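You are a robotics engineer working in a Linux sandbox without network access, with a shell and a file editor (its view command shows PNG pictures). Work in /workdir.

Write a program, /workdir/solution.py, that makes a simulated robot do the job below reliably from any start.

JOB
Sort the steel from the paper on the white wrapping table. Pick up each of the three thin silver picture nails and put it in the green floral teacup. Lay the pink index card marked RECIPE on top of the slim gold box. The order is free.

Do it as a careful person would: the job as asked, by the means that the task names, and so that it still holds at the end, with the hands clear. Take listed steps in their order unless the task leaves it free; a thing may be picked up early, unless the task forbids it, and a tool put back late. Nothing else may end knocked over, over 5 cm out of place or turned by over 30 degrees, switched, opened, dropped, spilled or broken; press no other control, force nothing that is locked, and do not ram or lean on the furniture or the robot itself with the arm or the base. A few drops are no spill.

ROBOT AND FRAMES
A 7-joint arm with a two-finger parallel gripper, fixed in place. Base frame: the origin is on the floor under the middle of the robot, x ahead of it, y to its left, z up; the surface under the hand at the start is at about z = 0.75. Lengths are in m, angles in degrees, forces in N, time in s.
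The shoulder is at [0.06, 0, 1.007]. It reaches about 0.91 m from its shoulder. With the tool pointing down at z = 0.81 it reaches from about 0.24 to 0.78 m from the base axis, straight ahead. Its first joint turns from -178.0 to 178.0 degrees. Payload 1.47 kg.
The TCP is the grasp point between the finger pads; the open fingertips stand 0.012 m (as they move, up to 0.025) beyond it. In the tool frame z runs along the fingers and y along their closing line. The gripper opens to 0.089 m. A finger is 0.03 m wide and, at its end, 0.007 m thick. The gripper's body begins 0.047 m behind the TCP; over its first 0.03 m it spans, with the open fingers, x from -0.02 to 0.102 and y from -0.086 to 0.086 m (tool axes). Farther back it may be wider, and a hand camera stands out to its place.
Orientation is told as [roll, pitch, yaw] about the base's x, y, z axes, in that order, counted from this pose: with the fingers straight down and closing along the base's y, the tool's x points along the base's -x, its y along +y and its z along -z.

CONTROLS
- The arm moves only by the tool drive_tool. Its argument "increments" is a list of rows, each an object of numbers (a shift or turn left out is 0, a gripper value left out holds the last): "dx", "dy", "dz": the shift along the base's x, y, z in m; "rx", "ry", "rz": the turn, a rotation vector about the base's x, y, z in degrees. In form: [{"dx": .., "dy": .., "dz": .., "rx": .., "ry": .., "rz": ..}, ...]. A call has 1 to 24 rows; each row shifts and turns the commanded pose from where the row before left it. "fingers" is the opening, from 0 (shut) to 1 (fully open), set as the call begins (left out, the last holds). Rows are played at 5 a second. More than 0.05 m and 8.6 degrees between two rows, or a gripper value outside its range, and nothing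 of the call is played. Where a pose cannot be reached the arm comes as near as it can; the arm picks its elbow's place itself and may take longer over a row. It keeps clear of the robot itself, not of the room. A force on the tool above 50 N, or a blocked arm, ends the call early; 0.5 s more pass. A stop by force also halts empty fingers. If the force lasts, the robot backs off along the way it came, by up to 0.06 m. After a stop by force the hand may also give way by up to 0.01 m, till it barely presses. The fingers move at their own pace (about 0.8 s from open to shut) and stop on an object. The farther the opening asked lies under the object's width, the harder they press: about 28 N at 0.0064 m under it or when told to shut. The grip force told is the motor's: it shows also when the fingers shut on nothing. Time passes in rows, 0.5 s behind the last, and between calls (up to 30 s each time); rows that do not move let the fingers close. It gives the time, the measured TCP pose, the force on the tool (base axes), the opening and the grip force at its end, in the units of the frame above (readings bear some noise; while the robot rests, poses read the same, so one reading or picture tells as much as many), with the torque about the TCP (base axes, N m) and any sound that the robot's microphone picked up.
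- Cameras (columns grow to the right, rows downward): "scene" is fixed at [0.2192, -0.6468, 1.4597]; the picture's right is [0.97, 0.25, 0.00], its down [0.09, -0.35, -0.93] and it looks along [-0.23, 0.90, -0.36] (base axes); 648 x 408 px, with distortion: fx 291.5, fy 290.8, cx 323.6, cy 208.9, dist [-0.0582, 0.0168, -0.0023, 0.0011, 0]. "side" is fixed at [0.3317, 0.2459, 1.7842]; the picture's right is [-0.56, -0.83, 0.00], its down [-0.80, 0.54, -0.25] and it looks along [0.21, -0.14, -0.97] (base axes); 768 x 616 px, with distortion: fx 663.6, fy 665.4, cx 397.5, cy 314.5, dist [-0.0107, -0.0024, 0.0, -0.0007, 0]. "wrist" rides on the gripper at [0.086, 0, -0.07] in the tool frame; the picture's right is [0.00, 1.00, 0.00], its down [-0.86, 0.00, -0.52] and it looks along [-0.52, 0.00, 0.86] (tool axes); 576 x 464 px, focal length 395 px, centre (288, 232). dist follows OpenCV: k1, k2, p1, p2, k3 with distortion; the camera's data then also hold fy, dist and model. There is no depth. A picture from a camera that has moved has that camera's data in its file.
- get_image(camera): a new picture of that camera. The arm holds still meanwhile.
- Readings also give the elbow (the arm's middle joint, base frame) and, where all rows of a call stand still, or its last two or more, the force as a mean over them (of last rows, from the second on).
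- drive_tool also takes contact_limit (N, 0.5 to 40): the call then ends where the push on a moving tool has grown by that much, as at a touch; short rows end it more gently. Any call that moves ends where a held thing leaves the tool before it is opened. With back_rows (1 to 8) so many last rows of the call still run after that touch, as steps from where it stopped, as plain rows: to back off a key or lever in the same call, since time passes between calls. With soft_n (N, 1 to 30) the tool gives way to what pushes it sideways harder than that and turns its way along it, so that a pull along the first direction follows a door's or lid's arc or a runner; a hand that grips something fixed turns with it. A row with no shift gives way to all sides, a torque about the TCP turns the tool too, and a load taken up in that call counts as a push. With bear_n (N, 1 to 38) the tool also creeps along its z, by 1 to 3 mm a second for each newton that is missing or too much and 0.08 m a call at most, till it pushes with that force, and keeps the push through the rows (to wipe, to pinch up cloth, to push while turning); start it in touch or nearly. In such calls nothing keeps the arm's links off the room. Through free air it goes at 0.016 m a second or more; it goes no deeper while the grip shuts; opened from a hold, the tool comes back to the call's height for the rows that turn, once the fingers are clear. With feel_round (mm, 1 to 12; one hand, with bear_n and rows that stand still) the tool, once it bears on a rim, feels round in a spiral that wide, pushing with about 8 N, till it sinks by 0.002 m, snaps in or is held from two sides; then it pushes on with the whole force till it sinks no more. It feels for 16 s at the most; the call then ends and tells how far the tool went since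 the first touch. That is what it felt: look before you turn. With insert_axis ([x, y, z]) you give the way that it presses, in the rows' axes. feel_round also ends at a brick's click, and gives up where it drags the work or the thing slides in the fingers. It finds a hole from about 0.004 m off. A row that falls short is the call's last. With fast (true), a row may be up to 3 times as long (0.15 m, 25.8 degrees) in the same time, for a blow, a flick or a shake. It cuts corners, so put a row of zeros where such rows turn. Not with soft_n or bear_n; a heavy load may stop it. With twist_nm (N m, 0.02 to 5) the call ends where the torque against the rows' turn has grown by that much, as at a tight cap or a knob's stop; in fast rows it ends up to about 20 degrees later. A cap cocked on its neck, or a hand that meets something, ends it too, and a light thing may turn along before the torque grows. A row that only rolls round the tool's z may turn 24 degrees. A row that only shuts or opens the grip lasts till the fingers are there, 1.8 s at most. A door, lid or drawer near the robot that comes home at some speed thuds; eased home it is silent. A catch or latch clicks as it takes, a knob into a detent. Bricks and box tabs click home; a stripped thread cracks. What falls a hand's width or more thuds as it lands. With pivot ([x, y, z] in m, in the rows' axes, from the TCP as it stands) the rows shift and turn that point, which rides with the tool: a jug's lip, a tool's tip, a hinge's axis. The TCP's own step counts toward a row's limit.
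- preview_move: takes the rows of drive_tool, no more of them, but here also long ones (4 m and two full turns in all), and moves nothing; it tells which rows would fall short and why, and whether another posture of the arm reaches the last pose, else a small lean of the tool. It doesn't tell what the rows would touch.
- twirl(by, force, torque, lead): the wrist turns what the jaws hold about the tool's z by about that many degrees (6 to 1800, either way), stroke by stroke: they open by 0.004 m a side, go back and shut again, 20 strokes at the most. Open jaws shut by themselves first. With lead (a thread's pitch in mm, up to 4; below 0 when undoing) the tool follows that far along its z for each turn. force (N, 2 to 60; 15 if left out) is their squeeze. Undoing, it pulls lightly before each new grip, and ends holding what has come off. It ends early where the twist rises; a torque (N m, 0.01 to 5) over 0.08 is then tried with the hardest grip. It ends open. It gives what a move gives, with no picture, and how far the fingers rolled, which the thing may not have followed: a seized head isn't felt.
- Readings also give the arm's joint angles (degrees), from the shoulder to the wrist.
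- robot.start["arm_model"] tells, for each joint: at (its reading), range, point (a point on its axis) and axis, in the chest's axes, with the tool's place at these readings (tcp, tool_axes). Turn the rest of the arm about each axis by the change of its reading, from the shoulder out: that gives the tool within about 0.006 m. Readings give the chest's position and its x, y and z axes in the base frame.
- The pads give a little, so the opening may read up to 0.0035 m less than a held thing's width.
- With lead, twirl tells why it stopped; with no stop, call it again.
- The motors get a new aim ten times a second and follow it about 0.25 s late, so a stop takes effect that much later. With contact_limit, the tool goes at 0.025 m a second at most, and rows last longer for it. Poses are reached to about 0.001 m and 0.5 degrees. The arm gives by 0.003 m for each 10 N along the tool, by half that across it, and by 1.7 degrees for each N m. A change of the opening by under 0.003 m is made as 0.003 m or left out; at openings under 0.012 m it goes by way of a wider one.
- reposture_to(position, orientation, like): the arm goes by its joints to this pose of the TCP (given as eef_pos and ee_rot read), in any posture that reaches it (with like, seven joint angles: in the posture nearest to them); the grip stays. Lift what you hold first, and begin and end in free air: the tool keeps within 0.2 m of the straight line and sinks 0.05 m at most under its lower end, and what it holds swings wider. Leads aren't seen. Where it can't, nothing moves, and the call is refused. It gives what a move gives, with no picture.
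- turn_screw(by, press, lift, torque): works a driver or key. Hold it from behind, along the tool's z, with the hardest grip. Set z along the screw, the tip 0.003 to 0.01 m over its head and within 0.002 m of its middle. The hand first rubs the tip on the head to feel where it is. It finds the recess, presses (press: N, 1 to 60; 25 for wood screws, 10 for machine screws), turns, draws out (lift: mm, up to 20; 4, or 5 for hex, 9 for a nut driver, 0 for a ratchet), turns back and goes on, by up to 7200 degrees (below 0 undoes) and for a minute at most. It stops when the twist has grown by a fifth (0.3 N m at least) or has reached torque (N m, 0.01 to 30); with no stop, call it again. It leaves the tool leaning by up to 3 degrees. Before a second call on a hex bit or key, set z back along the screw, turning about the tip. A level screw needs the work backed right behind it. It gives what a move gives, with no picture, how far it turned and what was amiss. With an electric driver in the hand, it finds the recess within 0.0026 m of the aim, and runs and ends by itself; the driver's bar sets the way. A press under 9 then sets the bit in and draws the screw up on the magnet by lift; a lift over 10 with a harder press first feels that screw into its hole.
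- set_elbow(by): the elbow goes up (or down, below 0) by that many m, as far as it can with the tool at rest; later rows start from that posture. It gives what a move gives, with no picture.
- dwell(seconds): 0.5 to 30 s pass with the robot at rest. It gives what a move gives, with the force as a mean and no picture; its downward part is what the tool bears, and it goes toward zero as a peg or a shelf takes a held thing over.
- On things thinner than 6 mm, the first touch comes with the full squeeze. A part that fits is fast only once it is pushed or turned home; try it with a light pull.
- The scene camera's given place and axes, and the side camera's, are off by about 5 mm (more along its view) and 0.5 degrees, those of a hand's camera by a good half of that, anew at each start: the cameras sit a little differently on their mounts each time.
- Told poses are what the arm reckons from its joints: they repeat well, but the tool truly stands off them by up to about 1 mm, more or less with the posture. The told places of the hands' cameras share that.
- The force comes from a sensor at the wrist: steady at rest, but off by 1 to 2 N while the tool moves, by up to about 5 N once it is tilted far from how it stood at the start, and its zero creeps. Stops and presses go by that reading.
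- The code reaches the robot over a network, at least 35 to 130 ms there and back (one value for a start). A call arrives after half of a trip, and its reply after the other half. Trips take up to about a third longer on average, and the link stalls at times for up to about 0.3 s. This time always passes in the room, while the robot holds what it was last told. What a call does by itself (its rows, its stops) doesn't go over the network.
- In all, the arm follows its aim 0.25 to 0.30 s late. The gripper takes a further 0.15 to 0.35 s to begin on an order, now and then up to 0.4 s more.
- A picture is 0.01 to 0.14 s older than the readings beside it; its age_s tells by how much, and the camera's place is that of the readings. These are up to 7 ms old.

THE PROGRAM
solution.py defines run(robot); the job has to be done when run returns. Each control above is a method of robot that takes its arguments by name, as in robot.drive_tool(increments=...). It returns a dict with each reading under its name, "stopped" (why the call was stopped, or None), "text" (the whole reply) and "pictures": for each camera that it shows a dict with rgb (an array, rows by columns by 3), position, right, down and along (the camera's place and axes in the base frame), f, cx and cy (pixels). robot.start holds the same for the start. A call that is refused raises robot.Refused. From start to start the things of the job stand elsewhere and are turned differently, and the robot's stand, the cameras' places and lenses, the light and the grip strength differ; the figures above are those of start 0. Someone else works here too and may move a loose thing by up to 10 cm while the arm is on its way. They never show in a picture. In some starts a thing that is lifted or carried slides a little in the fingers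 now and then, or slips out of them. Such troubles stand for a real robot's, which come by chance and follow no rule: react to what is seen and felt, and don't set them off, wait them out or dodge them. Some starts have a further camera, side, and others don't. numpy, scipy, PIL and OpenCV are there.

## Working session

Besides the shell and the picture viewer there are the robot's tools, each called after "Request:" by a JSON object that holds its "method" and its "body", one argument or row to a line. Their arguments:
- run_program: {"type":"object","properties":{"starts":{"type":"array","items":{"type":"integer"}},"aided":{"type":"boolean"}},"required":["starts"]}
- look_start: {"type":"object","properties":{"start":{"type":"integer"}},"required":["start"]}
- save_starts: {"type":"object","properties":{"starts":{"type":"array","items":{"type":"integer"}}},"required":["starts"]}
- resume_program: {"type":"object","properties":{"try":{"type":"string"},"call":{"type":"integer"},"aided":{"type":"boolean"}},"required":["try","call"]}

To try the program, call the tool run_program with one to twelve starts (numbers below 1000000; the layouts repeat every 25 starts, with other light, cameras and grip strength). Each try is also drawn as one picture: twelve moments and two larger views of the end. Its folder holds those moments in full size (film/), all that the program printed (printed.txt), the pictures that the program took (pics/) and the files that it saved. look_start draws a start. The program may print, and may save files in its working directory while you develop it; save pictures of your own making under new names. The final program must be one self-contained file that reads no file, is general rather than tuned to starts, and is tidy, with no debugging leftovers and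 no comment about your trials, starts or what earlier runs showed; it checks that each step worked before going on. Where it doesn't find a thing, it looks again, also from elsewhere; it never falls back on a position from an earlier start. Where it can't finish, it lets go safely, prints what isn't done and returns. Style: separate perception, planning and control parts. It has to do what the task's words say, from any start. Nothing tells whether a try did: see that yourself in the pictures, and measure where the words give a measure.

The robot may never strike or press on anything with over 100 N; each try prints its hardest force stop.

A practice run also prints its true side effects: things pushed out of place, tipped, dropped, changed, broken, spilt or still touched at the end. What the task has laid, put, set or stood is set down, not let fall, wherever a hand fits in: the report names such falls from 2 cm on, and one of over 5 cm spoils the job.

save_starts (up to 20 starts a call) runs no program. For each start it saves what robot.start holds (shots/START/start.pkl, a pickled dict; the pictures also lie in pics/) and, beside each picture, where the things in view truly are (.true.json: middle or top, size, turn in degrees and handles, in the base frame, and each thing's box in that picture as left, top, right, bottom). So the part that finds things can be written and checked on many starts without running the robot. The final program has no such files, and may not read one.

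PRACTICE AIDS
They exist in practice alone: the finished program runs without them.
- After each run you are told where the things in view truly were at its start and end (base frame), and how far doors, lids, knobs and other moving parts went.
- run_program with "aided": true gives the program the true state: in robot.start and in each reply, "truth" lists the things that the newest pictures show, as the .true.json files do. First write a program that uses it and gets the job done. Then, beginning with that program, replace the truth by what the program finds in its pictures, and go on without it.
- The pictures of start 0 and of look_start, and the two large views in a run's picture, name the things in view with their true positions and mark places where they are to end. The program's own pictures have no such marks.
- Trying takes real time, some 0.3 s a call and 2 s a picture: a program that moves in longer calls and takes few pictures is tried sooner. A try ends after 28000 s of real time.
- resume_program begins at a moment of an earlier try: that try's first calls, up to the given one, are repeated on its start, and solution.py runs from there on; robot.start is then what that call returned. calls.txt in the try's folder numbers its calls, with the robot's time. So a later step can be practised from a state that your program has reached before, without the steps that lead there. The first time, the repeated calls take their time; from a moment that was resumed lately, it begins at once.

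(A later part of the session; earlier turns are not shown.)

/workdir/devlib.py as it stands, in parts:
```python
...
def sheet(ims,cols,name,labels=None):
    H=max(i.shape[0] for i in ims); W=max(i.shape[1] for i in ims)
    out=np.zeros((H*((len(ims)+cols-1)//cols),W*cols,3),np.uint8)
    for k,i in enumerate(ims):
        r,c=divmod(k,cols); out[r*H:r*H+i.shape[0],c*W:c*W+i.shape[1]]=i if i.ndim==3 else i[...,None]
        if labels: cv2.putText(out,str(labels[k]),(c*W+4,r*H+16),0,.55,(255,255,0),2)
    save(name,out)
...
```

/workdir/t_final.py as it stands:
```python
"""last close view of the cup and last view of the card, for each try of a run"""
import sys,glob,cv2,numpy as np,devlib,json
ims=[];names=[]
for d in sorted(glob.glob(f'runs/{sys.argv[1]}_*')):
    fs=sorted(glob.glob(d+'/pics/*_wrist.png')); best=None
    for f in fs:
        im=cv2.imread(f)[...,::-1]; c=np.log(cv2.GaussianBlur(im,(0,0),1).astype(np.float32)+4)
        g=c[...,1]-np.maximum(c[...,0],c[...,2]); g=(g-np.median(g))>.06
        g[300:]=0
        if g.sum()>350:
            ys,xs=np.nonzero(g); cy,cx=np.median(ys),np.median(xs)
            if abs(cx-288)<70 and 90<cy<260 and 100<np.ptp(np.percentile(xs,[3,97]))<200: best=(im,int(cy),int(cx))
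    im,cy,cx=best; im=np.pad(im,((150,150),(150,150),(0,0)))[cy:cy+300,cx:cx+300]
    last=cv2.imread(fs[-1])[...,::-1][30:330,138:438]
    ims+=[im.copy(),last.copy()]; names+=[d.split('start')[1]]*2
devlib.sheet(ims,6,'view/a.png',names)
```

View /workdir/view/a.png

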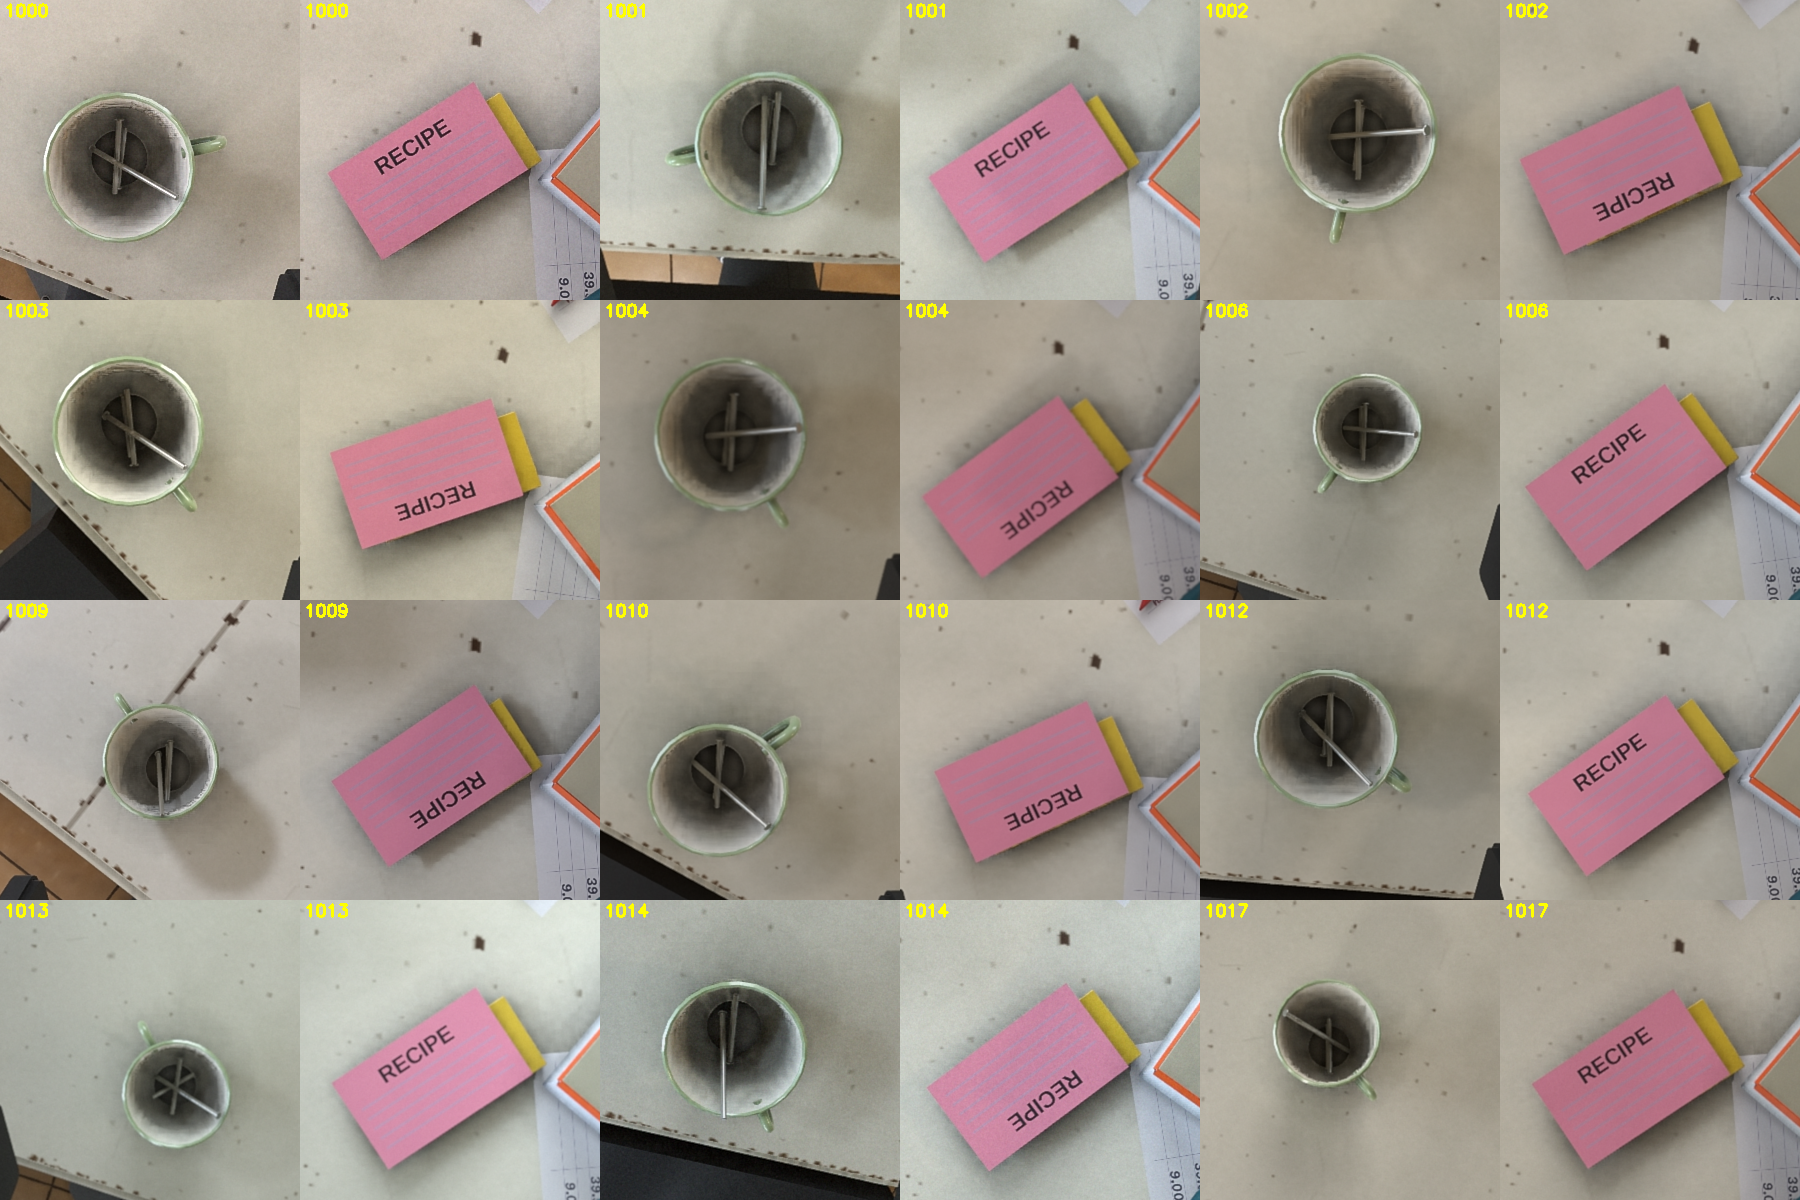

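View /workdir/view/b.png

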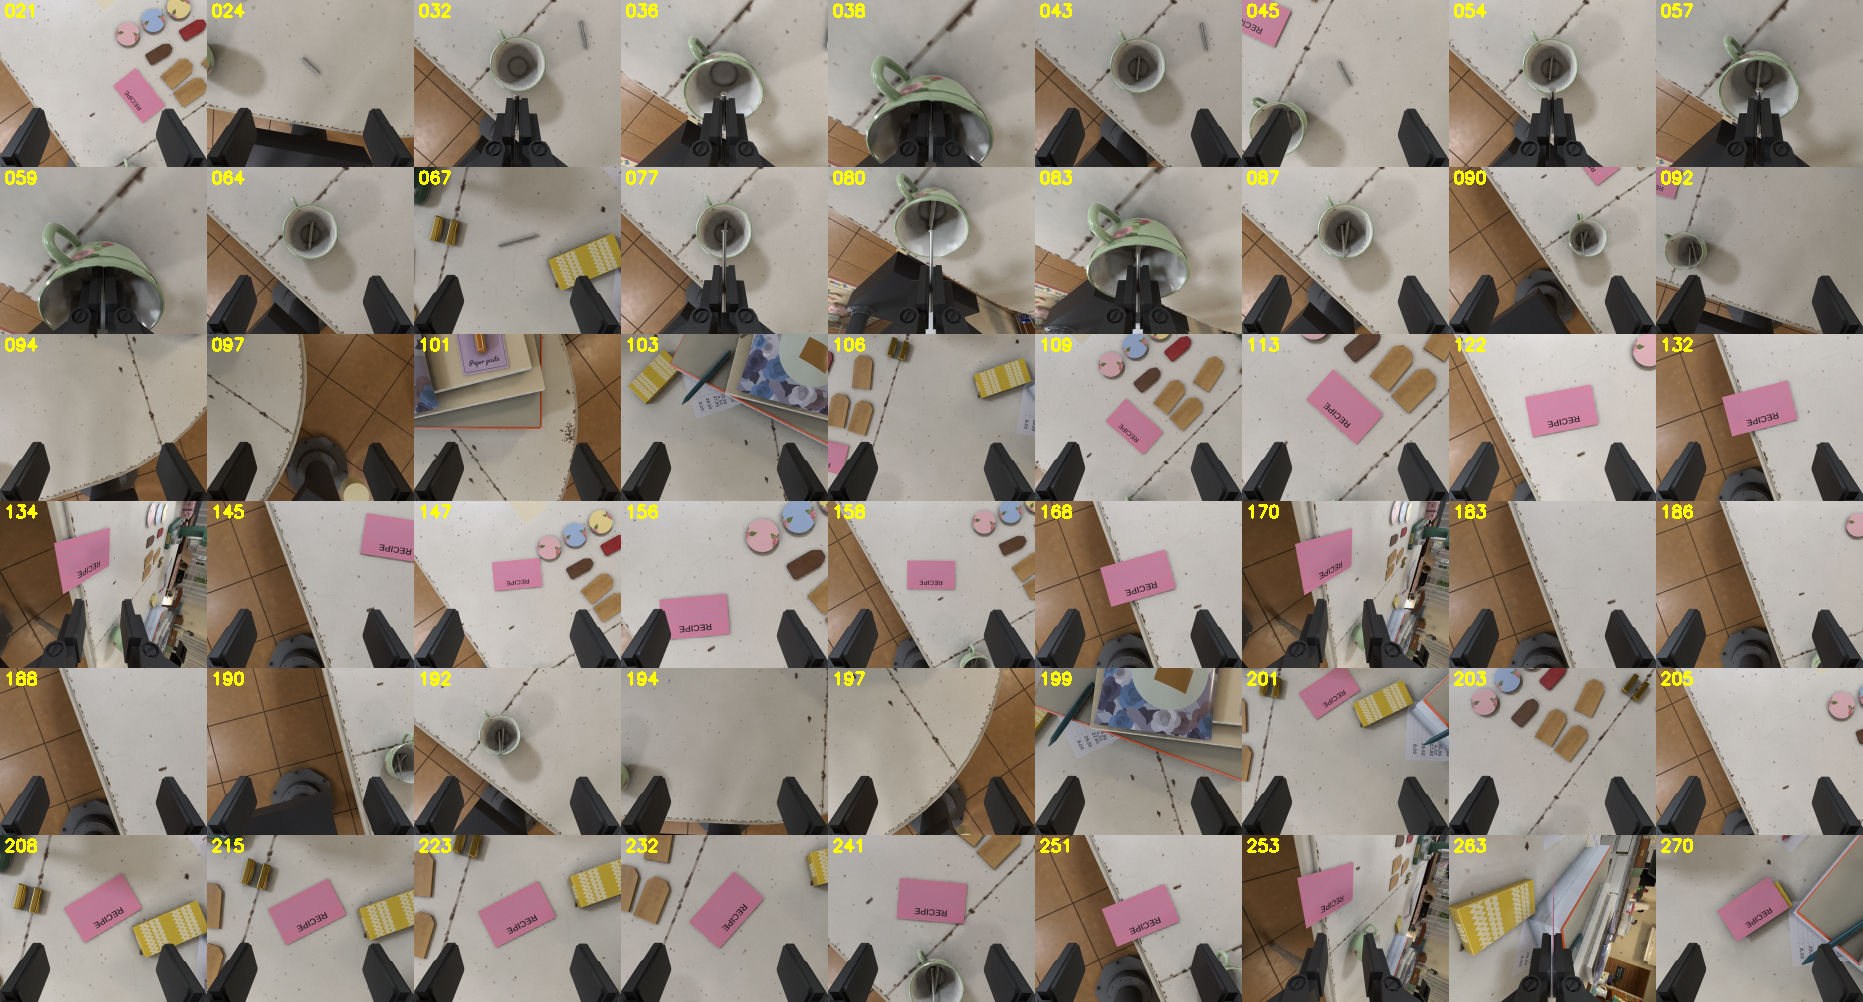

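Request:
{"method": "run_program", "body": {
  "starts": [2005,2007,2008,2011,2015,2016,2018,2019,2020,2021,2023,2024]
}}

```text
start 2005: the program ran to its end; ended at 186 s after 122 calls; force stops 0; side effects: none; picture: runs/020_start2005/film.png
truly, at the start (base frame, m): picture nail middle [0.757, 0.147, 0.752], turned 162.0 degrees; floral teacup middle [0.405, 0.195, 0.778], turned -153.0 degrees; picture nail middle [0.3, 0.199, 0.752], turned 38.0 degrees; picture nail middle [0.582, 0.085, 0.752], turned -80.0 degrees; index card middle [0.282, 0.424, 0.751], turned -163.0 degrees; slim gold box middle [0.745, 0.043, 0.758], turned -54.0 degrees; wooden gift tag middle [0.55, 0.35, 0.752], turned -90.0 degrees; wooden gift tag middle [0.55, 0.41, 0.752], turned -84.0 degrees; leather key fob middle [0.54, 0.48, 0.752], turned -95.0 degrees; wooden gift tag middle [0.66, 0.38, 0.752], turned -78.0 degrees; sleeve of brass eyelets middle [0.74, 0.295, 0.756], turned 180.0 degrees
truly, at the end (base frame, m): picture nail middle [0.415, 0.2, 0.765], turned -117.0 degrees; floral teacup middle [0.405, 0.195, 0.778], turned -153.0 degrees; picture nail middle [0.416, 0.201, 0.759], turned 26.0 degrees; picture nail middle [0.42, 0.194, 0.782], turned 124.0 degrees; index card middle [0.741, 0.06, 0.767], turned 127.0 degrees; slim gold box middle [0.745, 0.043, 0.758], turned -54.0 degrees; ballpoint pen middle [0.7, -0.084, 0.833], turned -52.0 degrees; invoice middle [0.71, -0.125, 0.75], its own corners [[0.765, -0.017, 0.75], [0.627, -0.036, 0.75], [0.655, -0.234, 0.75], [0.793, -0.215, 0.75]], 100% lying open; pack of paper napkins middle [0.712, -0.251, 0.889], turned -115.0 degrees; sleeve of brass eyelets middle [0.74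, 0.295, 0.756], turned 180.0 degrees; ballpoint pen middle [0.96, -0.02, 0.756], turned -20.0 degrees; sleeve of brass eyelets middle [0.74, 0.325, 0.756], turned 180.0 degrees; large gift box lid middle [0.745, -0.315, 0.812], turned -126.0 degrees; small gift box lid middle [0.72, -0.338, 0.872], turned -112.0 degrees; medium gift box lid middle [0.712, -0.335, 0.849], turned -114.0 degrees; small gift box middle [0.72, -0.338, 0.866], turned -112.0 degrees
truly, parts that move: eyelet press ram slides from 0 (shut) to 42 (open) mm: -0 at the start, -0 to -0 on the way, -0 at the end; eyelet press lever turns from 0 (shut) to 62 (open) degrees: -0 at the start, -0 to -0 on the way, -0 at the end
Done: the nails are in the cup and the card lies on the gold box.

start 2007: the program ran to its end; ended at 231 s after 146 calls; force stops 0; side effects: none; picture: runs/020_start2007/film.png
truly, at the start (base frame, m): picture nail middle [0.514, 0.322, 0.752], turned -107.0 degrees; floral teacup middle [0.601, 0.099, 0.778], turned -157.0 degrees; picture nail middle [0.583, 0.01, 0.752], turned -49.0 degrees; picture nail middle [0.44, 0.107, 0.752], turned 141.0 degrees; index card middle [0.572, 0.217, 0.751], turned -4.0 degrees; slim gold box middle [0.795, -0.007, 0.758], turned -54.0 degrees; wooden gift tag middle [0.6, 0.3, 0.752], turned -90.0 degrees; wooden gift tag middle [0.6, 0.36, 0.752], turned -84.0 degrees; leather key fob middle [0.59, 0.43, 0.752], turned -95.0 degrees; badge blank middle [0.55, 0.52, 0.753], turned 180.0 degrees; wooden gift tag middle [0.71, 0.33, 0.752], turned -78.0 degrees; badge blank middle [0.625, 0.51, 0.753], turned -150.0 degrees; leather key fob middle [0.7, 0.43, 0.752], turned -95.0 degrees
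truly, at the end (base frame, m): picture nail middle [0.685, 0.057, 0.765], turned -177.0 degrees; floral teacup middle [0.672, 0.054, 0.778], turned -159.0 degrees; picture nail middle [0.684, 0.059, 0.76], turned 3.0 degrees; picture nail middle [0.687, 0.058, 0.786], turned -176.0 degrees; index card middle [0.797, 0.004, 0.767], turned -68.0 degrees; slim gold box middle [0.795, -0.007, 0.758], turned -54.0 degrees; ballpoint pen middle [0.75, -0.135, 0.833], turned -52.0 degrees; invoice middle [0.76, -0.175, 0.75], its own corners [[0.815, -0.067, 0.75], [0.677, -0.086, 0.75], [0.705, -0.284, 0.75], [0.843, -0.265, 0.75]], 100% lying open; pack of paper napkins middle [0.762, -0.301, 0.889], turned -115.0 degrees; sleeve of brass eyelets middle [0.79, 0.245, 0.756], turned 180.0 degrees; sleeve of brass eyelets middle [0.79, 0.275, 0.756], turned 180.0 degrees; large gift box lid middle [0.795, -0.365, 0.812], turned -126.0 degrees; small gift box lid middle [0.77, -0.388, 0.872], turned -112.0 degrees; medium gift box lid middle [0.762, -0.385, 0.849], turned -114.0 degrees; small gift box middle [0.77, -0.388, 0.866], turned -112.0 degrees; wooden gift tag middle [0.6, 0.3, 0.752], turned -90.0 degrees
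truly, parts that move: eyelet press ram slides from 0 (shut) to 42 (open) mm: -0 at the start, -0 to -0 on the way, -0 at the end; eyelet press lever turns from 0 (shut) to 62 (open) degrees: -0 at the start, -0 to -0 on the way, -0 at the end
Done: the nails are in the cup and the card lies on the gold box.

start 2008: the program ran to its end; ended at 194 s after 128 calls; force stops 0; side effects: none; picture: runs/020_start2008/film.png
truly, at the start (base frame, m): picture nail middle [0.417, 0.272, 0.752], turned 63.0 degrees; floral teacup middle [0.449, 0.023, 0.778], turned -84.0 degrees; picture nail middle [0.372, 0.109, 0.752], turned -55.0 degrees; picture nail middle [0.354, -0.016, 0.752], turned 158.0 degrees; index card middle [0.265, 0.313, 0.751], turned -146.0 degrees; slim gold box middle [0.745, -0.007, 0.758], turned -54.0 degrees; ballpoint pen middle [0.7, -0.134, 0.833], turned -52.0 degrees
truly, at the end (base frame, m): picture nail middle [0.449, 0.034, 0.765], turned 5.0 degrees; floral teacup middle [0.449, 0.023, 0.778], turned -84.0 degrees; picture nail middle [0.448, 0.039, 0.76], turned 5.0 degrees; picture nail middle [0.447, 0.026, 0.782], turned 93.0 degrees; index card middle [0.741, 0.009, 0.767], turned 124.0 degrees; slim gold box middle [0.745, -0.007, 0.758], turned -54.0 degrees; ballpoint pen middle [0.7, -0.134, 0.833], turned -52.0 degrees; invoice middle [0.71, -0.175, 0.75], its own corners [[0.765, -0.067, 0.75], [0.627, -0.086, 0.75], [0.655, -0.284, 0.75], [0.793, -0.265, 0.75]], 100% lying open; pack of paper napkins middle [0.712, -0.301, 0.889], turned -115.0 degrees; sleeve of brass eyelets middle [0.74, 0.245, 0.756], turned 180.0 degrees; ballpoint pen middle [0.96, -0.07, 0.756], turned -20.0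 degrees; sleeve of brass eyelets middle [0.74, 0.275, 0.756], turned 180.0 degrees; large gift box lid middle [0.745, -0.365, 0.812], turned -126.0 degrees; small gift box lid middle [0.72, -0.388, 0.872], turned -112.0 degrees; medium gift box lid middle [0.712, -0.385, 0.849], turned -114.0 degrees; small gift box middle [0.72, -0.388, 0.866], turned -112.0 degrees
truly, parts that move: eyelet press ram slides from 0 (shut) to 42 (open) mm: -0 at the start, -0 to -0 on the way, -0 at the end; eyelet press lever turns from 0 (shut) to 62 (open) degrees: -0 at the start, -0 to -0 on the way, -0 at the end
Done: the nails are in the cup and the card lies on the gold box.

start 2011: the program ran to its end; ended at 262 s after 163 calls; force stops 0; side effects: none; picture: runs/020_start2011/film.png
truly, at the start (base frame, m): picture nail middle [0.694, 0.279, 0.752], turned -134.0 degrees; floral teacup middle [0.291, 0.111, 0.778], turned 50.0 degrees; picture nail middle [0.487, 0.426, 0.752], turned 129.0 degrees; picture nail middle [0.378, 0.153, 0.752], turned -92.0 degrees; index card middle [0.261, 0.449, 0.751], turned 52.0 degrees; slim gold box middle [0.745, 0.093, 0.758], turned -54.0 degrees; ballpoint pen middle [0.701, -0.034, 0.833], turned -52.0 degrees; pack of paper napkins middle [0.712, -0.201, 0.889], turned -115.0 degrees; invoice middle [0.71, -0.075, 0.75], its own corners [[0.765, 0.033, 0.75], [0.627, 0.014, 0.75], [0.655, -0.184, 0.75], [0.793, -0.165, 0.75]], 100% lying open; small gift box lid middle [0.72, -0.288, 0.872], turned -112.0 degrees; medium gift box lid middle [0.712, -0.285, 0.849], turned -114.0 degrees; small gift box middle [0.72, -0.288, 0.866], turned -112.0 degrees; medium gift box middle [0.712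, -0.285, 0.841], turned -114.0 degrees; large gift box lid middle [0.745, -0.265, 0.812], turned -126.0 degrees; wooden gift tag middle [0.55, 0.4, 0.752], turned -90.0 degrees; glue blister card middle [0.645, -0.352, 0.886], turned -116.0 degrees
truly, at the end (base frame, m): picture nail middle [0.288, 0.103, 0.763], turned -161.0 degrees; floral teacup middle [0.291, 0.111, 0.778], turned 50.0 degrees; picture nail middle [0.271, 0.101, 0.763], turned -110.0 degrees; picture nail middle [0.281, 0.09, 0.782], turned 88.0 degrees; index card middle [0.742, 0.108, 0.767], turned -54.0 degrees; slim gold box middle [0.745, 0.093, 0.758], turned -54.0 degrees; ballpoint pen middle [0.701, -0.034, 0.833], turned -52.0 degrees; invoice middle [0.71, -0.075, 0.75], its own corners [[0.765, 0.033, 0.75], [0.627, 0.014, 0.75], [0.655, -0.184, 0.75], [0.793, -0.165, 0.75]], 100% lying open; pack of paper napkins middle [0.712, -0.201, 0.889], turned -115.0 degrees; sleeve of brass eyelets middle [0.74, 0.345, 0.756], turned 180.0 degrees; ballpoint pen middle [0.96, 0.03, 0.756], turned -20.0 degrees; sleeve of brass eyelets middle [0.74, 0.375, 0.756], turned 180.0 degrees; large gift box lid middle [0.745, -0.265, 0.812], turned -126.0 degrees; small gift box lid middle [0.72, -0.288, 0.872], turned -112.0 degrees; medium gift box lid middle [0.712, -0.285, 0.849], turned -114.0 degrees; small gift box middle [0.72, -0.288, 0.866], turned -112.0 degrees
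truly, parts that move: eyelet press ram slides from 0 (shut) to 42 (open) mm: -0 at the start, -0 to -0 on the way, -0 at the end; eyelet press lever turns from 0 (shut) to 62 (open) degrees: -0 at the start, -0 to -0 on the way, -0 at the end
Setback: the fingers did not land on the bare table
Setback: the fingers did not land on the bare table
Done: the nails are in the cup and the card lies on the gold box.

start 2015: the program ran to its end; ended at 250 s after 156 calls; force stops 0; side effects: none; picture: runs/020_start2015/film.png
truly, at the start (base frame, m): picture nail middle [0.483, 0.376, 0.752], turned 48.0 degrees; floral teacup middle [0.525, 0.259, 0.778], turned -119.0 degrees; picture nail middle [0.29, 0.407, 0.752], turned 12.0 degrees; picture nail middle [0.63, 0.131, 0.752], turned -45.0 degrees; index card middle [0.361, 0.269, 0.751], turned -68.0 degrees; slim gold box middle [0.795, 0.143, 0.758], turned -54.0 degrees; ballpoint pen middle [0.751, 0.015, 0.833], turned -52.0 degrees; pack of paper napkins middle [0.762, -0.151, 0.889], turned -115.0 degrees; invoice middle [0.76, -0.025, 0.75], its own corners [[0.815, 0.083, 0.75], [0.677, 0.064, 0.75], [0.705, -0.134, 0.75], [0.843, -0.115, 0.75]], 100% lying open
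truly, at the end (base frame, m): picture nail middle [0.534, 0.272, 0.765], turned 20.0 degrees; floral teacup middle [0.525, 0.259, 0.778], turned -119.0 degrees; picture nail middle [0.532, 0.27, 0.759], turned 22.0 degrees; picture nail middle [0.539, 0.271, 0.783], turned -152.0 degrees; index card middle [0.797, 0.156, 0.767], turned 126.0 degrees; slim gold box middle [0.795, 0.143, 0.758], turned -54.0 degrees; ballpoint pen middle [0.751, 0.015, 0.833], turned -52.0 degrees; invoice middle [0.76, -0.025, 0.75], its own corners [[0.815, 0.083, 0.75], [0.677, 0.064, 0.75], [0.705, -0.134, 0.75], [0.843, -0.115, 0.75]], 100% lying open; pack of paper napkins middle [0.762, -0.151, 0.889], turned -115.0 degrees; sleeve of brass eyelets middle [0.79, 0.395, 0.756], turned 180.0 degrees; ballpoint pen middle [1.01, 0.08, 0.756], turned -20.0 degrees; sleeve of brass eyelets middle [0.79, 0.425, 0.756], turned 180.0 degrees; large gift box lid middle [0.795, -0.215, 0.812], turned -126.0 degrees; small gift box lid middle [0.77, -0.238, 0.872], turned -112.0 degrees; medium gift box lid middle [0.762, -0.235, 0.849], turned -114.0 degrees; small gift box middle [0.77, -0.238, 0.866], turned -112.0 degrees
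truly, parts that move: eyelet press ram slides from 0 (shut) to 42 (open) mm: -0 at the start, -0 to -0 on the way, -0 at the end; eyelet press lever turns from 0 (shut) to 62 (open) degrees: -0 at the start, -0 to -0 on the way, -0 at the end
Done: the nails are in the cup and the card lies on the gold box.

start 2016: the program ran to its end; ended at 224 s after 147 calls; force stops 0; side effects: none; picture: runs/020_start2016/film.png
truly, at the start (base frame, m): picture nail middle [0.471, 0.224, 0.752], turned 117.0 degrees; floral teacup middle [0.361, 0.271, 0.778], turned 45.0 degrees; picture nail middle [0.744, 0.231, 0.752], turned -13.0 degrees; picture nail middle [0.628, 0.229, 0.752], turned -132.0 degrees; index card middle [0.342, 0.387, 0.751], turned -169.0 degrees; slim gold box middle [0.795, 0.093, 0.758], turned -54.0 degrees; glue blister card middle [0.695, -0.352, 0.886], turned -116.0 degrees; pack of paper napkins middle [0.762, -0.201, 0.889], turned -115.0 degrees; small gift box lid middle [0.77, -0.288, 0.872], turned -112.0 degrees; medium gift box lid middle [0.762, -0.285, 0.849], turned -114.0 degrees; ballpoint pen middle [0.751, -0.035, 0.833], turned -52.0 degrees; small gift box middle [0.77, -0.288, 0.866], turned -112.0 degrees; medium gift box middle [0.762, -0.285, 0.841], turned -114.0 degrees; large gift box lid middle [0.795, -0.265, 0.812], turned -126.0 degrees
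truly, at the end (base frame, m): picture nail middle [0.355, 0.263, 0.765], turned 40.0 degrees; floral teacup middle [0.361, 0.271, 0.778], turned 45.0 degrees; picture nail middle [0.354, 0.262, 0.759], turned -27.0 degrees; picture nail middle [0.359, 0.257, 0.782], turned 131.0 degrees; index card middle [0.793, 0.111, 0.767], turned 124.0 degrees; slim gold box middle [0.795, 0.093, 0.758], turned -54.0 degrees; ballpoint pen middle [0.751, -0.035, 0.833], turned -52.0 degrees; invoice middle [0.76, -0.075, 0.75], its own corners [[0.815, 0.033, 0.75], [0.677, 0.014, 0.75], [0.705, -0.184, 0.75], [0.843, -0.165, 0.75]], 100% lying open; pack of paper napkins middle [0.762, -0.201, 0.889], turned -115.0 degrees; sleeve of brass eyelets middle [0.79, 0.345, 0.756], turned 180.0 degrees; ballpoint pen middle [1.01, 0.03, 0.756], turned -20.0 degrees; sleeve of brass eyelets middle [0.79, 0.375, 0.756], turned 180.0 degrees; large gift box lid middle [0.795, -0.265, 0.812], turned -126.0 degrees; small gift box lid middle [0.77, -0.288, 0.872], turned -112.0 degrees; medium gift box lid middle [0.762, -0.285, 0.849], turned -114.0 degrees; small gift box middle [0.77, -0.288, 0.866], turned -112.0 degrees
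truly, parts that move: eyelet press ram slides from 0 (shut) to 42 (open) mm: -0 at the start, -0 to -0 on the way, -0 at the end
Done: the nails are in the cup and the card lies on the gold box.

start 2018: the program ran to its end; ended at 281 s after 157 calls; force stops 0; side effects: none; picture: runs/020_start2018/film.png
truly, at the start (base frame, m): picture nail middle [0.764, -0.115, 0.752], turned -110.0 degrees; floral teacup middle [0.505, -0.281, 0.778], turned 18.0 degrees; picture nail middle [0.637, -0.202, 0.752], turned 92.0 degrees; picture nail middle [0.661, -0.056, 0.752], turned 113.0 degrees; index card middle [0.288, -0.23, 0.751], turned -72.0 degrees; slim gold box middle [0.745, -0.307, 0.758], turned -54.0 degrees; badge blank middle [0.5, 0.22, 0.753], turned 180.0 degrees; badge blank middle [0.575, 0.21, 0.753], turned -150.0 degrees; leather key fob middle [0.54, 0.13, 0.752], turned -95.0 degrees; correspondence card middle [0.52, 0.36, 0.75], its own corners [[0.481, 0.408, 0.75], [0.484, 0.309, 0.75], [0.559, 0.311, 0.75], [0.556, 0.411, 0.75]], 100% lying open; badge press lever middle [0.879, 0.244, 1.043], turned to -0.0 degrees (shut 0.0, open 62.0); badge blank middle [0.65, 0.2, 0.753], turned -120.0 degrees; eyelet press lever middle [0.853, 0.07, 1.086], turned to -0.0 degrees (shut 0.0, open 62.0); wooden gift tag middle [0.55, 0.06, 0.752], turned -84.0 degrees; leather key fob middle [0.65, 0.13, 0.752], turned -95.0 degrees; eyelet press ram middle [0.83, 0.07, 0.922], slid to -0.0 (shut 0.0, open 0.042)
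truly, at the end (base frame, m): picture nail middle [0.493, -0.283, 0.765], turned -31.0 degrees; floral teacup middle [0.505, -0.281, 0.778], turned 18.0 degrees; picture nail middle [0.492, -0.284, 0.759], turned 152.0 degrees; picture nail middle [0.498, -0.282, 0.788], turned 154.0 degrees; index card middle [0.742, -0.296, 0.767], turned -55.0 degrees; slim gold box middle [0.745, -0.307, 0.758], turned -54.0 degrees; ballpoint pen middle [0.7, -0.434, 0.833], turned -52.0 degrees; invoice middle [0.71, -0.475, 0.75], its own corners [[0.765, -0.367, 0.75], [0.627, -0.386, 0.75], [0.654, -0.584, 0.75], [0.793, -0.565, 0.75]], 100% lying open; sleeve of brass eyelets middle [0.74, -0.055, 0.756], turned 180.0 degrees; pack of paper napkins middle [0.712, -0.601, 0.889], turned -115.0 degrees; sleeve of brass eyelets middle [0.74, -0.025, 0.756], turned 180.0 degrees; ballpoint pen middle [0.96, -0.37, 0.756], turned -20.0 degrees; wooden gift tag middle [0.66, 0.03, 0.752], turned -78.0 degrees; wooden gift tag middle [0.55, 0.0, 0.752], turned -90.0 degrees; eyelet press ram middle [0.83, 0.07, 0.922], slid to -0.0 (shut 0.0, open 0.042); large gift box lid middle [0.745, -0.665, 0.812], turned -126.0 degrees
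truly, parts that move: badge press lever turns from 0 (shut) to 62 (open) degrees: -0 at the start, -0 to -0 on the way, -0 at the end; eyelet press lever turns from 0 (shut) to 62 (open) degrees: -0 at the start, -0 to -0 on the way, -0 at the end; eyelet press ram slides from 0 (shut) to 42 (open) mm: -0 at the start, -0 to -0 on the way, -0 at the end; badge press ram slides from 0 (shut) to 42 (open) mm: -0 at the start, -0 to -0 on the way, -0 at the end; seal embosser ram slides from 0 (shut) to 32 (open) mm: -0 at the start, -0 to -0 on the way, -0 at the end; seal embosser lever turns from 0 (shut) to 62 (open) degrees: -0 at the start, -0 to -0 on the way, -0 at the end
Done: the nails are in the cup and the card lies on the gold box.

start 2019: the program ran to its end; ended at 225 s after 139 calls; force stops 0; side effects: none; picture: runs/020_start2019/film.png
truly, at the start (base frame, m): picture nail middle [0.545, 0.356, 0.752], turned -69.0 degrees; floral teacup middle [0.393, 0.151, 0.778], turned 154.0 degrees; picture nail middle [0.69, 0.222, 0.752], turned -43.0 degrees; picture nail middle [0.663, 0.31, 0.752], turned -23.0 degrees; index card middle [0.361, 0.264, 0.751], turned -2.0 degrees; slim gold box middle [0.795, 0.093, 0.758], turned -54.0 degrees
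truly, at the end (base frame, m): picture nail middle [0.405, 0.147, 0.765], turned -166.0 degrees; floral teacup middle [0.393, 0.151, 0.778], turned 154.0 degrees; picture nail middle [0.406, 0.145, 0.759], turned 14.0 degrees; picture nail middle [0.409, 0.139, 0.781], turned -60.0 degrees; index card middle [0.794, 0.109, 0.767], turned -55.0 degrees; slim gold box middle [0.795, 0.093, 0.758], turned -54.0 degrees; ballpoint pen middle [0.751, -0.035, 0.833], turned -52.0 degrees; invoice middle [0.76, -0.075, 0.75], its own corners [[0.815, 0.033, 0.75], [0.677, 0.014, 0.75], [0.705, -0.184, 0.75], [0.843, -0.165, 0.75]], 100% lying open; pack of paper napkins middle [0.762, -0.201, 0.889], turned -115.0 degrees; sleeve of brass eyelets middle [0.79, 0.345, 0.756], turned 180.0 degrees; ballpoint pen middle [1.01, 0.03, 0.756], turned -20.0 degrees; sleeve of brass eyelets middle [0.79, 0.375, 0.756], turned 180.0 degrees; large gift box lid middle [0.795, -0.265, 0.812], turned -126.0 degrees; small gift box lid middle [0.77, -0.288, 0.872], turned -112.0 degrees; medium gift box lid middle [0.762, -0.285, 0.849], turned -114.0 degrees; medium gift box middle [0.762, -0.285, 0.841], turned -114.0 degrees
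truly, parts that move: eyelet press ram slides from 0 (shut) to 42 (open) mm: -0 at the start, -0 to -0 on the way, -0 at the end
Done: the nails are in the cup and the card lies on the gold box.

start 2020: the program ran to its end; ended at 203 s after 147 calls; force stops 0; side effects: none; picture: runs/020_start2020/film.png
truly, at the start (base frame, m): picture nail middle [0.465, 0.454, 0.752], turned -157.0 degrees; floral teacup middle [0.489, 0.357, 0.778], turned -162.0 degrees; picture nail middle [0.382, 0.566, 0.752], turned 78.0 degrees; picture nail middle [0.377, 0.294, 0.752], turned -161.0 degrees; index card middle [0.24, 0.452, 0.751], turned 117.0 degrees; slim gold box middle [0.745, 0.193, 0.758], turned -54.0 degrees; ballpoint pen middle [0.701, 0.066, 0.833], turned -52.0 degrees
truly, at the end (base frame, m): picture nail middle [0.504, 0.364, 0.764], turned -144.0 degrees; floral teacup middle [0.489, 0.357, 0.778], turned -162.0 degrees; picture nail middle [0.498, 0.361, 0.767], turned 35.0 degrees; picture nail middle [0.508, 0.362, 0.783], turned -143.0 degrees; index card middle [0.743, 0.21, 0.767], turned 126.0 degrees; slim gold box middle [0.745, 0.193, 0.758], turned -54.0 degrees; ballpoint pen middle [0.701, 0.066, 0.833], turned -52.0 degrees; invoice middle [0.71, 0.025, 0.75], its own corners [[0.765, 0.133, 0.75], [0.627, 0.114, 0.75], [0.655, -0.084, 0.75], [0.793, -0.065, 0.75]], 100% lying open; pack of paper napkins middle [0.712, -0.101, 0.889], turned -115.0 degrees; ballpoint pen middle [0.96, 0.13, 0.756], turned -20.0 degrees; sleeve of brass eyelets middle [0.74, 0.445, 0.756], turned 180.0 degrees; sleeve of brass eyelets middle [0.74, 0.475, 0.756], turned 180.0 degrees; large gift box lid middle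 [0.745, -0.165, 0.812], turned -126.0 degrees; small gift box lid middle [0.72, -0.188, 0.872], turned -112.0 degrees; medium gift box lid middle [0.712, -0.185, 0.849], turned -114.0 degrees; small gift box middle [0.72, -0.188, 0.866], turned -112.0 degrees
truly, parts that move: eyelet press ram slides from 0 (shut) to 42 (open) mm: -0 at the start, -0 to -0 on the way, -0 at the end; eyelet press lever turns from 0 (shut) to 62 (open) degrees: -0 at the start, -0 to -0 on the way, -0 at the end
Setback: a nail is not to be found again
Setback: a nail is not to be found again
Done: the nails are in the cup and the card lies on the gold box.

start 2021: the program ran to its end; ended at 181 s after 119 calls; force stops 0; side effects: none; picture: runs/020_start2021/film.png
truly, at the start (base frame, m): picture nail middle [0.471, 0.289, 0.752], turned 36.0 degrees; floral teacup middle [0.329, 0.134, 0.778], turned -56.0 degrees; picture nail middle [0.215, 0.26, 0.752], turned 92.0 degrees; picture nail middle [0.465, 0.158, 0.752], turned 55.0 degrees; index card middle [0.261, 0.463, 0.751], turned 18.0 degrees; slim gold box middle [0.745, 0.093, 0.758], turned -54.0 degrees; wooden gift tag middle [0.55, 0.4, 0.752], turned -90.0 degrees; wooden gift tag middle [0.55, 0.46, 0.752], turned -84.0 degrees; leather key fob middle [0.54, 0.53, 0.752], turned -95.0 degrees; wooden gift tag middle [0.66, 0.43, 0.752], turned -78.0 degrees; leather key fob middle [0.65, 0.53, 0.752], turned -95.0 degrees; badge blank middle [0.5, 0.62, 0.753], turned 180.0 degrees; sleeve of brass eyelets middle [0.74, 0.345, 0.756], turned 180.0 degrees; sleeve of brass eyelets middle [0.74, 0.375, 0.756], turned 180.0 degrees; badge blank middle [0.575, 0.61, 0.753],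 turned -150.0 degrees
truly, at the end (base frame, m): picture nail middle [0.325, 0.145, 0.765], turned 27.0 degrees; floral teacup middle [0.329, 0.134, 0.778], turned -56.0 degrees; picture nail middle [0.324, 0.144, 0.759], turned 25.0 degrees; picture nail middle [0.321, 0.135, 0.781], turned -93.0 degrees; index card middle [0.742, 0.11, 0.767], turned -55.0 degrees; slim gold box middle [0.745, 0.093, 0.758], turned -54.0 degrees; ballpoint pen middle [0.701, -0.034, 0.833], turned -52.0 degrees; invoice middle [0.71, -0.075, 0.75], its own corners [[0.765, 0.033, 0.75], [0.627, 0.014, 0.75], [0.655, -0.184, 0.75], [0.793, -0.165, 0.75]], 100% lying open; pack of paper napkins middle [0.712, -0.201, 0.889], turned -115.0 degrees; sleeve of brass eyelets middle [0.74, 0.345, 0.756], turned 180.0 degrees; ballpoint pen middle [0.96, 0.03, 0.756], turned -20.0 degrees; sleeve of brass eyelets middle [0.74, 0.375, 0.756], turned 180.0 degrees; large gift box lid middle [0.745, -0.265, 0.812], turned -126.0 degrees; small gift box lid middle [0.72, -0.288, 0.872], turned -112.0 degrees; medium gift box lid middle [0.712, -0.285, 0.849], turned -114.0 degrees; small gift box middle [0.72, -0.288, 0.866], turned -112.0 degrees
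truly, parts that move: eyelet press ram slides from 0 (shut) to 42 (open) mm: -0 at the start, -0 to -0 on the way, -0 at the end; eyelet press lever turns from 0 (shut) to 62 (open) degrees: -0 at the start, -0 to -0 on the way, -0 at the end
Done: the nails are in the cup and the card lies on the gold box.

start 2023: the program ran to its end; ended at 193 s after 128 calls; force stops 0; side effects: none; picture: runs/020_start2023/film.png
truly, at the start (base frame, m): picture nail middle [0.606, 0.096, 0.752], turned -35.0 degrees; floral teacup middle [0.46, 0.201, 0.778], turned -105.0 degrees; picture nail middle [0.523, 0.3, 0.752], turned -108.0 degrees; picture nail middle [0.578, 0.185, 0.752], turned -65.0 degrees; index card middle [0.391, 0.428, 0.751], turned 11.0 degrees; slim gold box middle [0.745, 0.043, 0.758], turned -54.0 degrees; wooden gift tag middle [0.55, 0.35, 0.752], turned -90.0 degrees
truly, at the end (base frame, m): picture nail middle [0.464, 0.213, 0.765], turned 36.0 degrees; floral teacup middle [0.46, 0.201, 0.778], turned -105.0 degrees; picture nail middle [0.464, 0.212, 0.76], turned -139.0 degrees; picture nail middle [0.471, 0.209, 0.781], turned -36.0 degrees; index card middle [0.742, 0.06, 0.767], turned -54.0 degrees; slim gold box middle [0.745, 0.043, 0.758], turned -54.0 degrees; ballpoint pen middle [0.7, -0.084, 0.833], turned -52.0 degrees; invoice middle [0.71, -0.125, 0.75], its own corners [[0.765, -0.017, 0.75], [0.627, -0.036, 0.75], [0.655, -0.234, 0.75], [0.793, -0.215, 0.75]], 100% lying open; pack of paper napkins middle [0.712, -0.251, 0.889], turned -115.0 degrees; sleeve of brass eyelets middle [0.74, 0.295, 0.756], turned 180.0 degrees; ballpoint pen middle [0.96, -0.02, 0.756], turned -20.0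 degrees; sleeve of brass eyelets middle [0.74, 0.325, 0.756], turned 180.0 degrees; large gift box lid middle [0.745, -0.315, 0.812], turned -126.0 degrees; small gift box lid middle [0.72, -0.338, 0.872], turned -112.0 degrees; medium gift box lid middle [0.712, -0.335, 0.849], turned -114.0 degrees; small gift box middle [0.72, -0.338, 0.866], turned -112.0 degrees
truly, parts that move: eyelet press ram slides from 0 (shut) to 42 (open) mm: -0 at the start, -0 to -0 on the way, -0 at the end; eyelet press lever turns from 0 (shut) to 62 (open) degrees: -0 at the start, -0 to -0 on the way, -0 at the end
Done: the nails are in the cup and the card lies on the gold box.

start 2024: the program ran to its end; ended at 287 s after 195 calls; force stops 0; side effects: none; picture: runs/020_start2024/film.png
truly, at the start (base frame, m): picture nail middle [0.445, 0.36, 0.752], turned -168.0 degrees; floral teacup middle [0.403, 0.216, 0.778], turned -79.0 degrees; picture nail middle [0.346, 0.354, 0.752], turned -170.0 degrees; picture nail middle [0.511, 0.257, 0.752], turned 123.0 degrees; index card middle [0.251, 0.328, 0.751], turned -168.0 degrees; slim gold box middle [0.745, 0.043, 0.758], turned -54.0 degrees; ballpoint pen middle [0.7, -0.084, 0.833], turned -52.0 degrees; pack of paper napkins middle [0.712, -0.251, 0.889], turned -115.0 degrees; invoice middle [0.71, -0.125, 0.75], its own corners [[0.765, -0.017, 0.75], [0.627, -0.036, 0.75], [0.655, -0.234, 0.75], [0.793, -0.215, 0.75]], 100% lying open; wooden gift tag middle [0.55, 0.35, 0.752], turned -90.0 degrees; sleeve of brass eyelets middle [0.74, 0.295, 0.756], turned 180.0 degrees; small gift box lid middle [0.72, -0.338, 0.872], turned -112.0 degrees; medium gift box lid middle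 [0.712, -0.335, 0.849], turned -114.0 degrees; small gift box middle [0.72, -0.338, 0.866], turned -112.0 degrees
truly, at the end (base frame, m): picture nail middle [0.394, 0.232, 0.767], turned -137.0 degrees; floral teacup middle [0.404, 0.216, 0.778], turned -79.0 degrees; picture nail middle [0.403, 0.224, 0.759], turned -133.0 degrees; picture nail middle [0.407, 0.215, 0.783], turned 128.0 degrees; index card middle [0.742, 0.061, 0.767], turned 125.0 degrees; slim gold box middle [0.745, 0.043, 0.758], turned -54.0 degrees; ballpoint pen middle [0.7, -0.084, 0.833], turned -52.0 degrees; invoice middle [0.71, -0.125, 0.75], its own corners [[0.765, -0.017, 0.75], [0.627, -0.036, 0.75], [0.655, -0.234, 0.75], [0.793, -0.215, 0.75]], 100% lying open; pack of paper napkins middle [0.712, -0.251, 0.889], turned -115.0 degrees; sleeve of brass eyelets middle [0.74, 0.295, 0.756], turned 180.0 degrees; ballpoint pen middle [0.96, -0.02, 0.756], turned -20.0 degrees; sleeve of brass eyelets middle [0.74, 0.325, 0.756], turned 180.0 degrees; large gift box lid middle [0.745, -0.315, 0.812], turned -126.0 degrees; small gift box lid middle [0.72, -0.338, 0.872], turned -112.0 degrees; medium gift box lid middle [0.712, -0.335, 0.849], turned -114.0 degrees; small gift box middle [0.72, -0.338, 0.866], turned -112.0 degrees
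truly, parts that move: eyelet press ram slides from 0 (shut) to 42 (open) mm: -0 at the start, -0 to -0 on the way, -0 at the end; eyelet press lever turns from 0 (shut) to 62 (open) degrees: -0 at the start, -0 to -0 on the way, -0 at the end
Done: the nails are in the cup and the card lies on the gold box.
```

```bash
cd /workdir && python3 t_final.py 020; cat > t_all.py <<'E'
import glob,cv2,devlib,sys
fs=sorted(glob.glob(f'/workdir/runs/{sys.argv[1]}/pics/*_wrist.png'))[int(sys.argv[3]):int(sys.argv[4])]
devlib.sheet([cv2.resize(cv2.imread(f)[...,::-1],None,fx=.4,fy=.4,interpolation=cv2.INTER_AREA) for f in fs],8,sys.argv[2],[f.split('/')[-1][:3] for f in fs])
E
python3 t_all.py 020_start2007 view/b.png 1 41; python3 t_all.py 020_start2020 view/c.png 1 49;  python3 t_all.py 020_start2024 view/d.png 1 57
```

```text
(no output)
```

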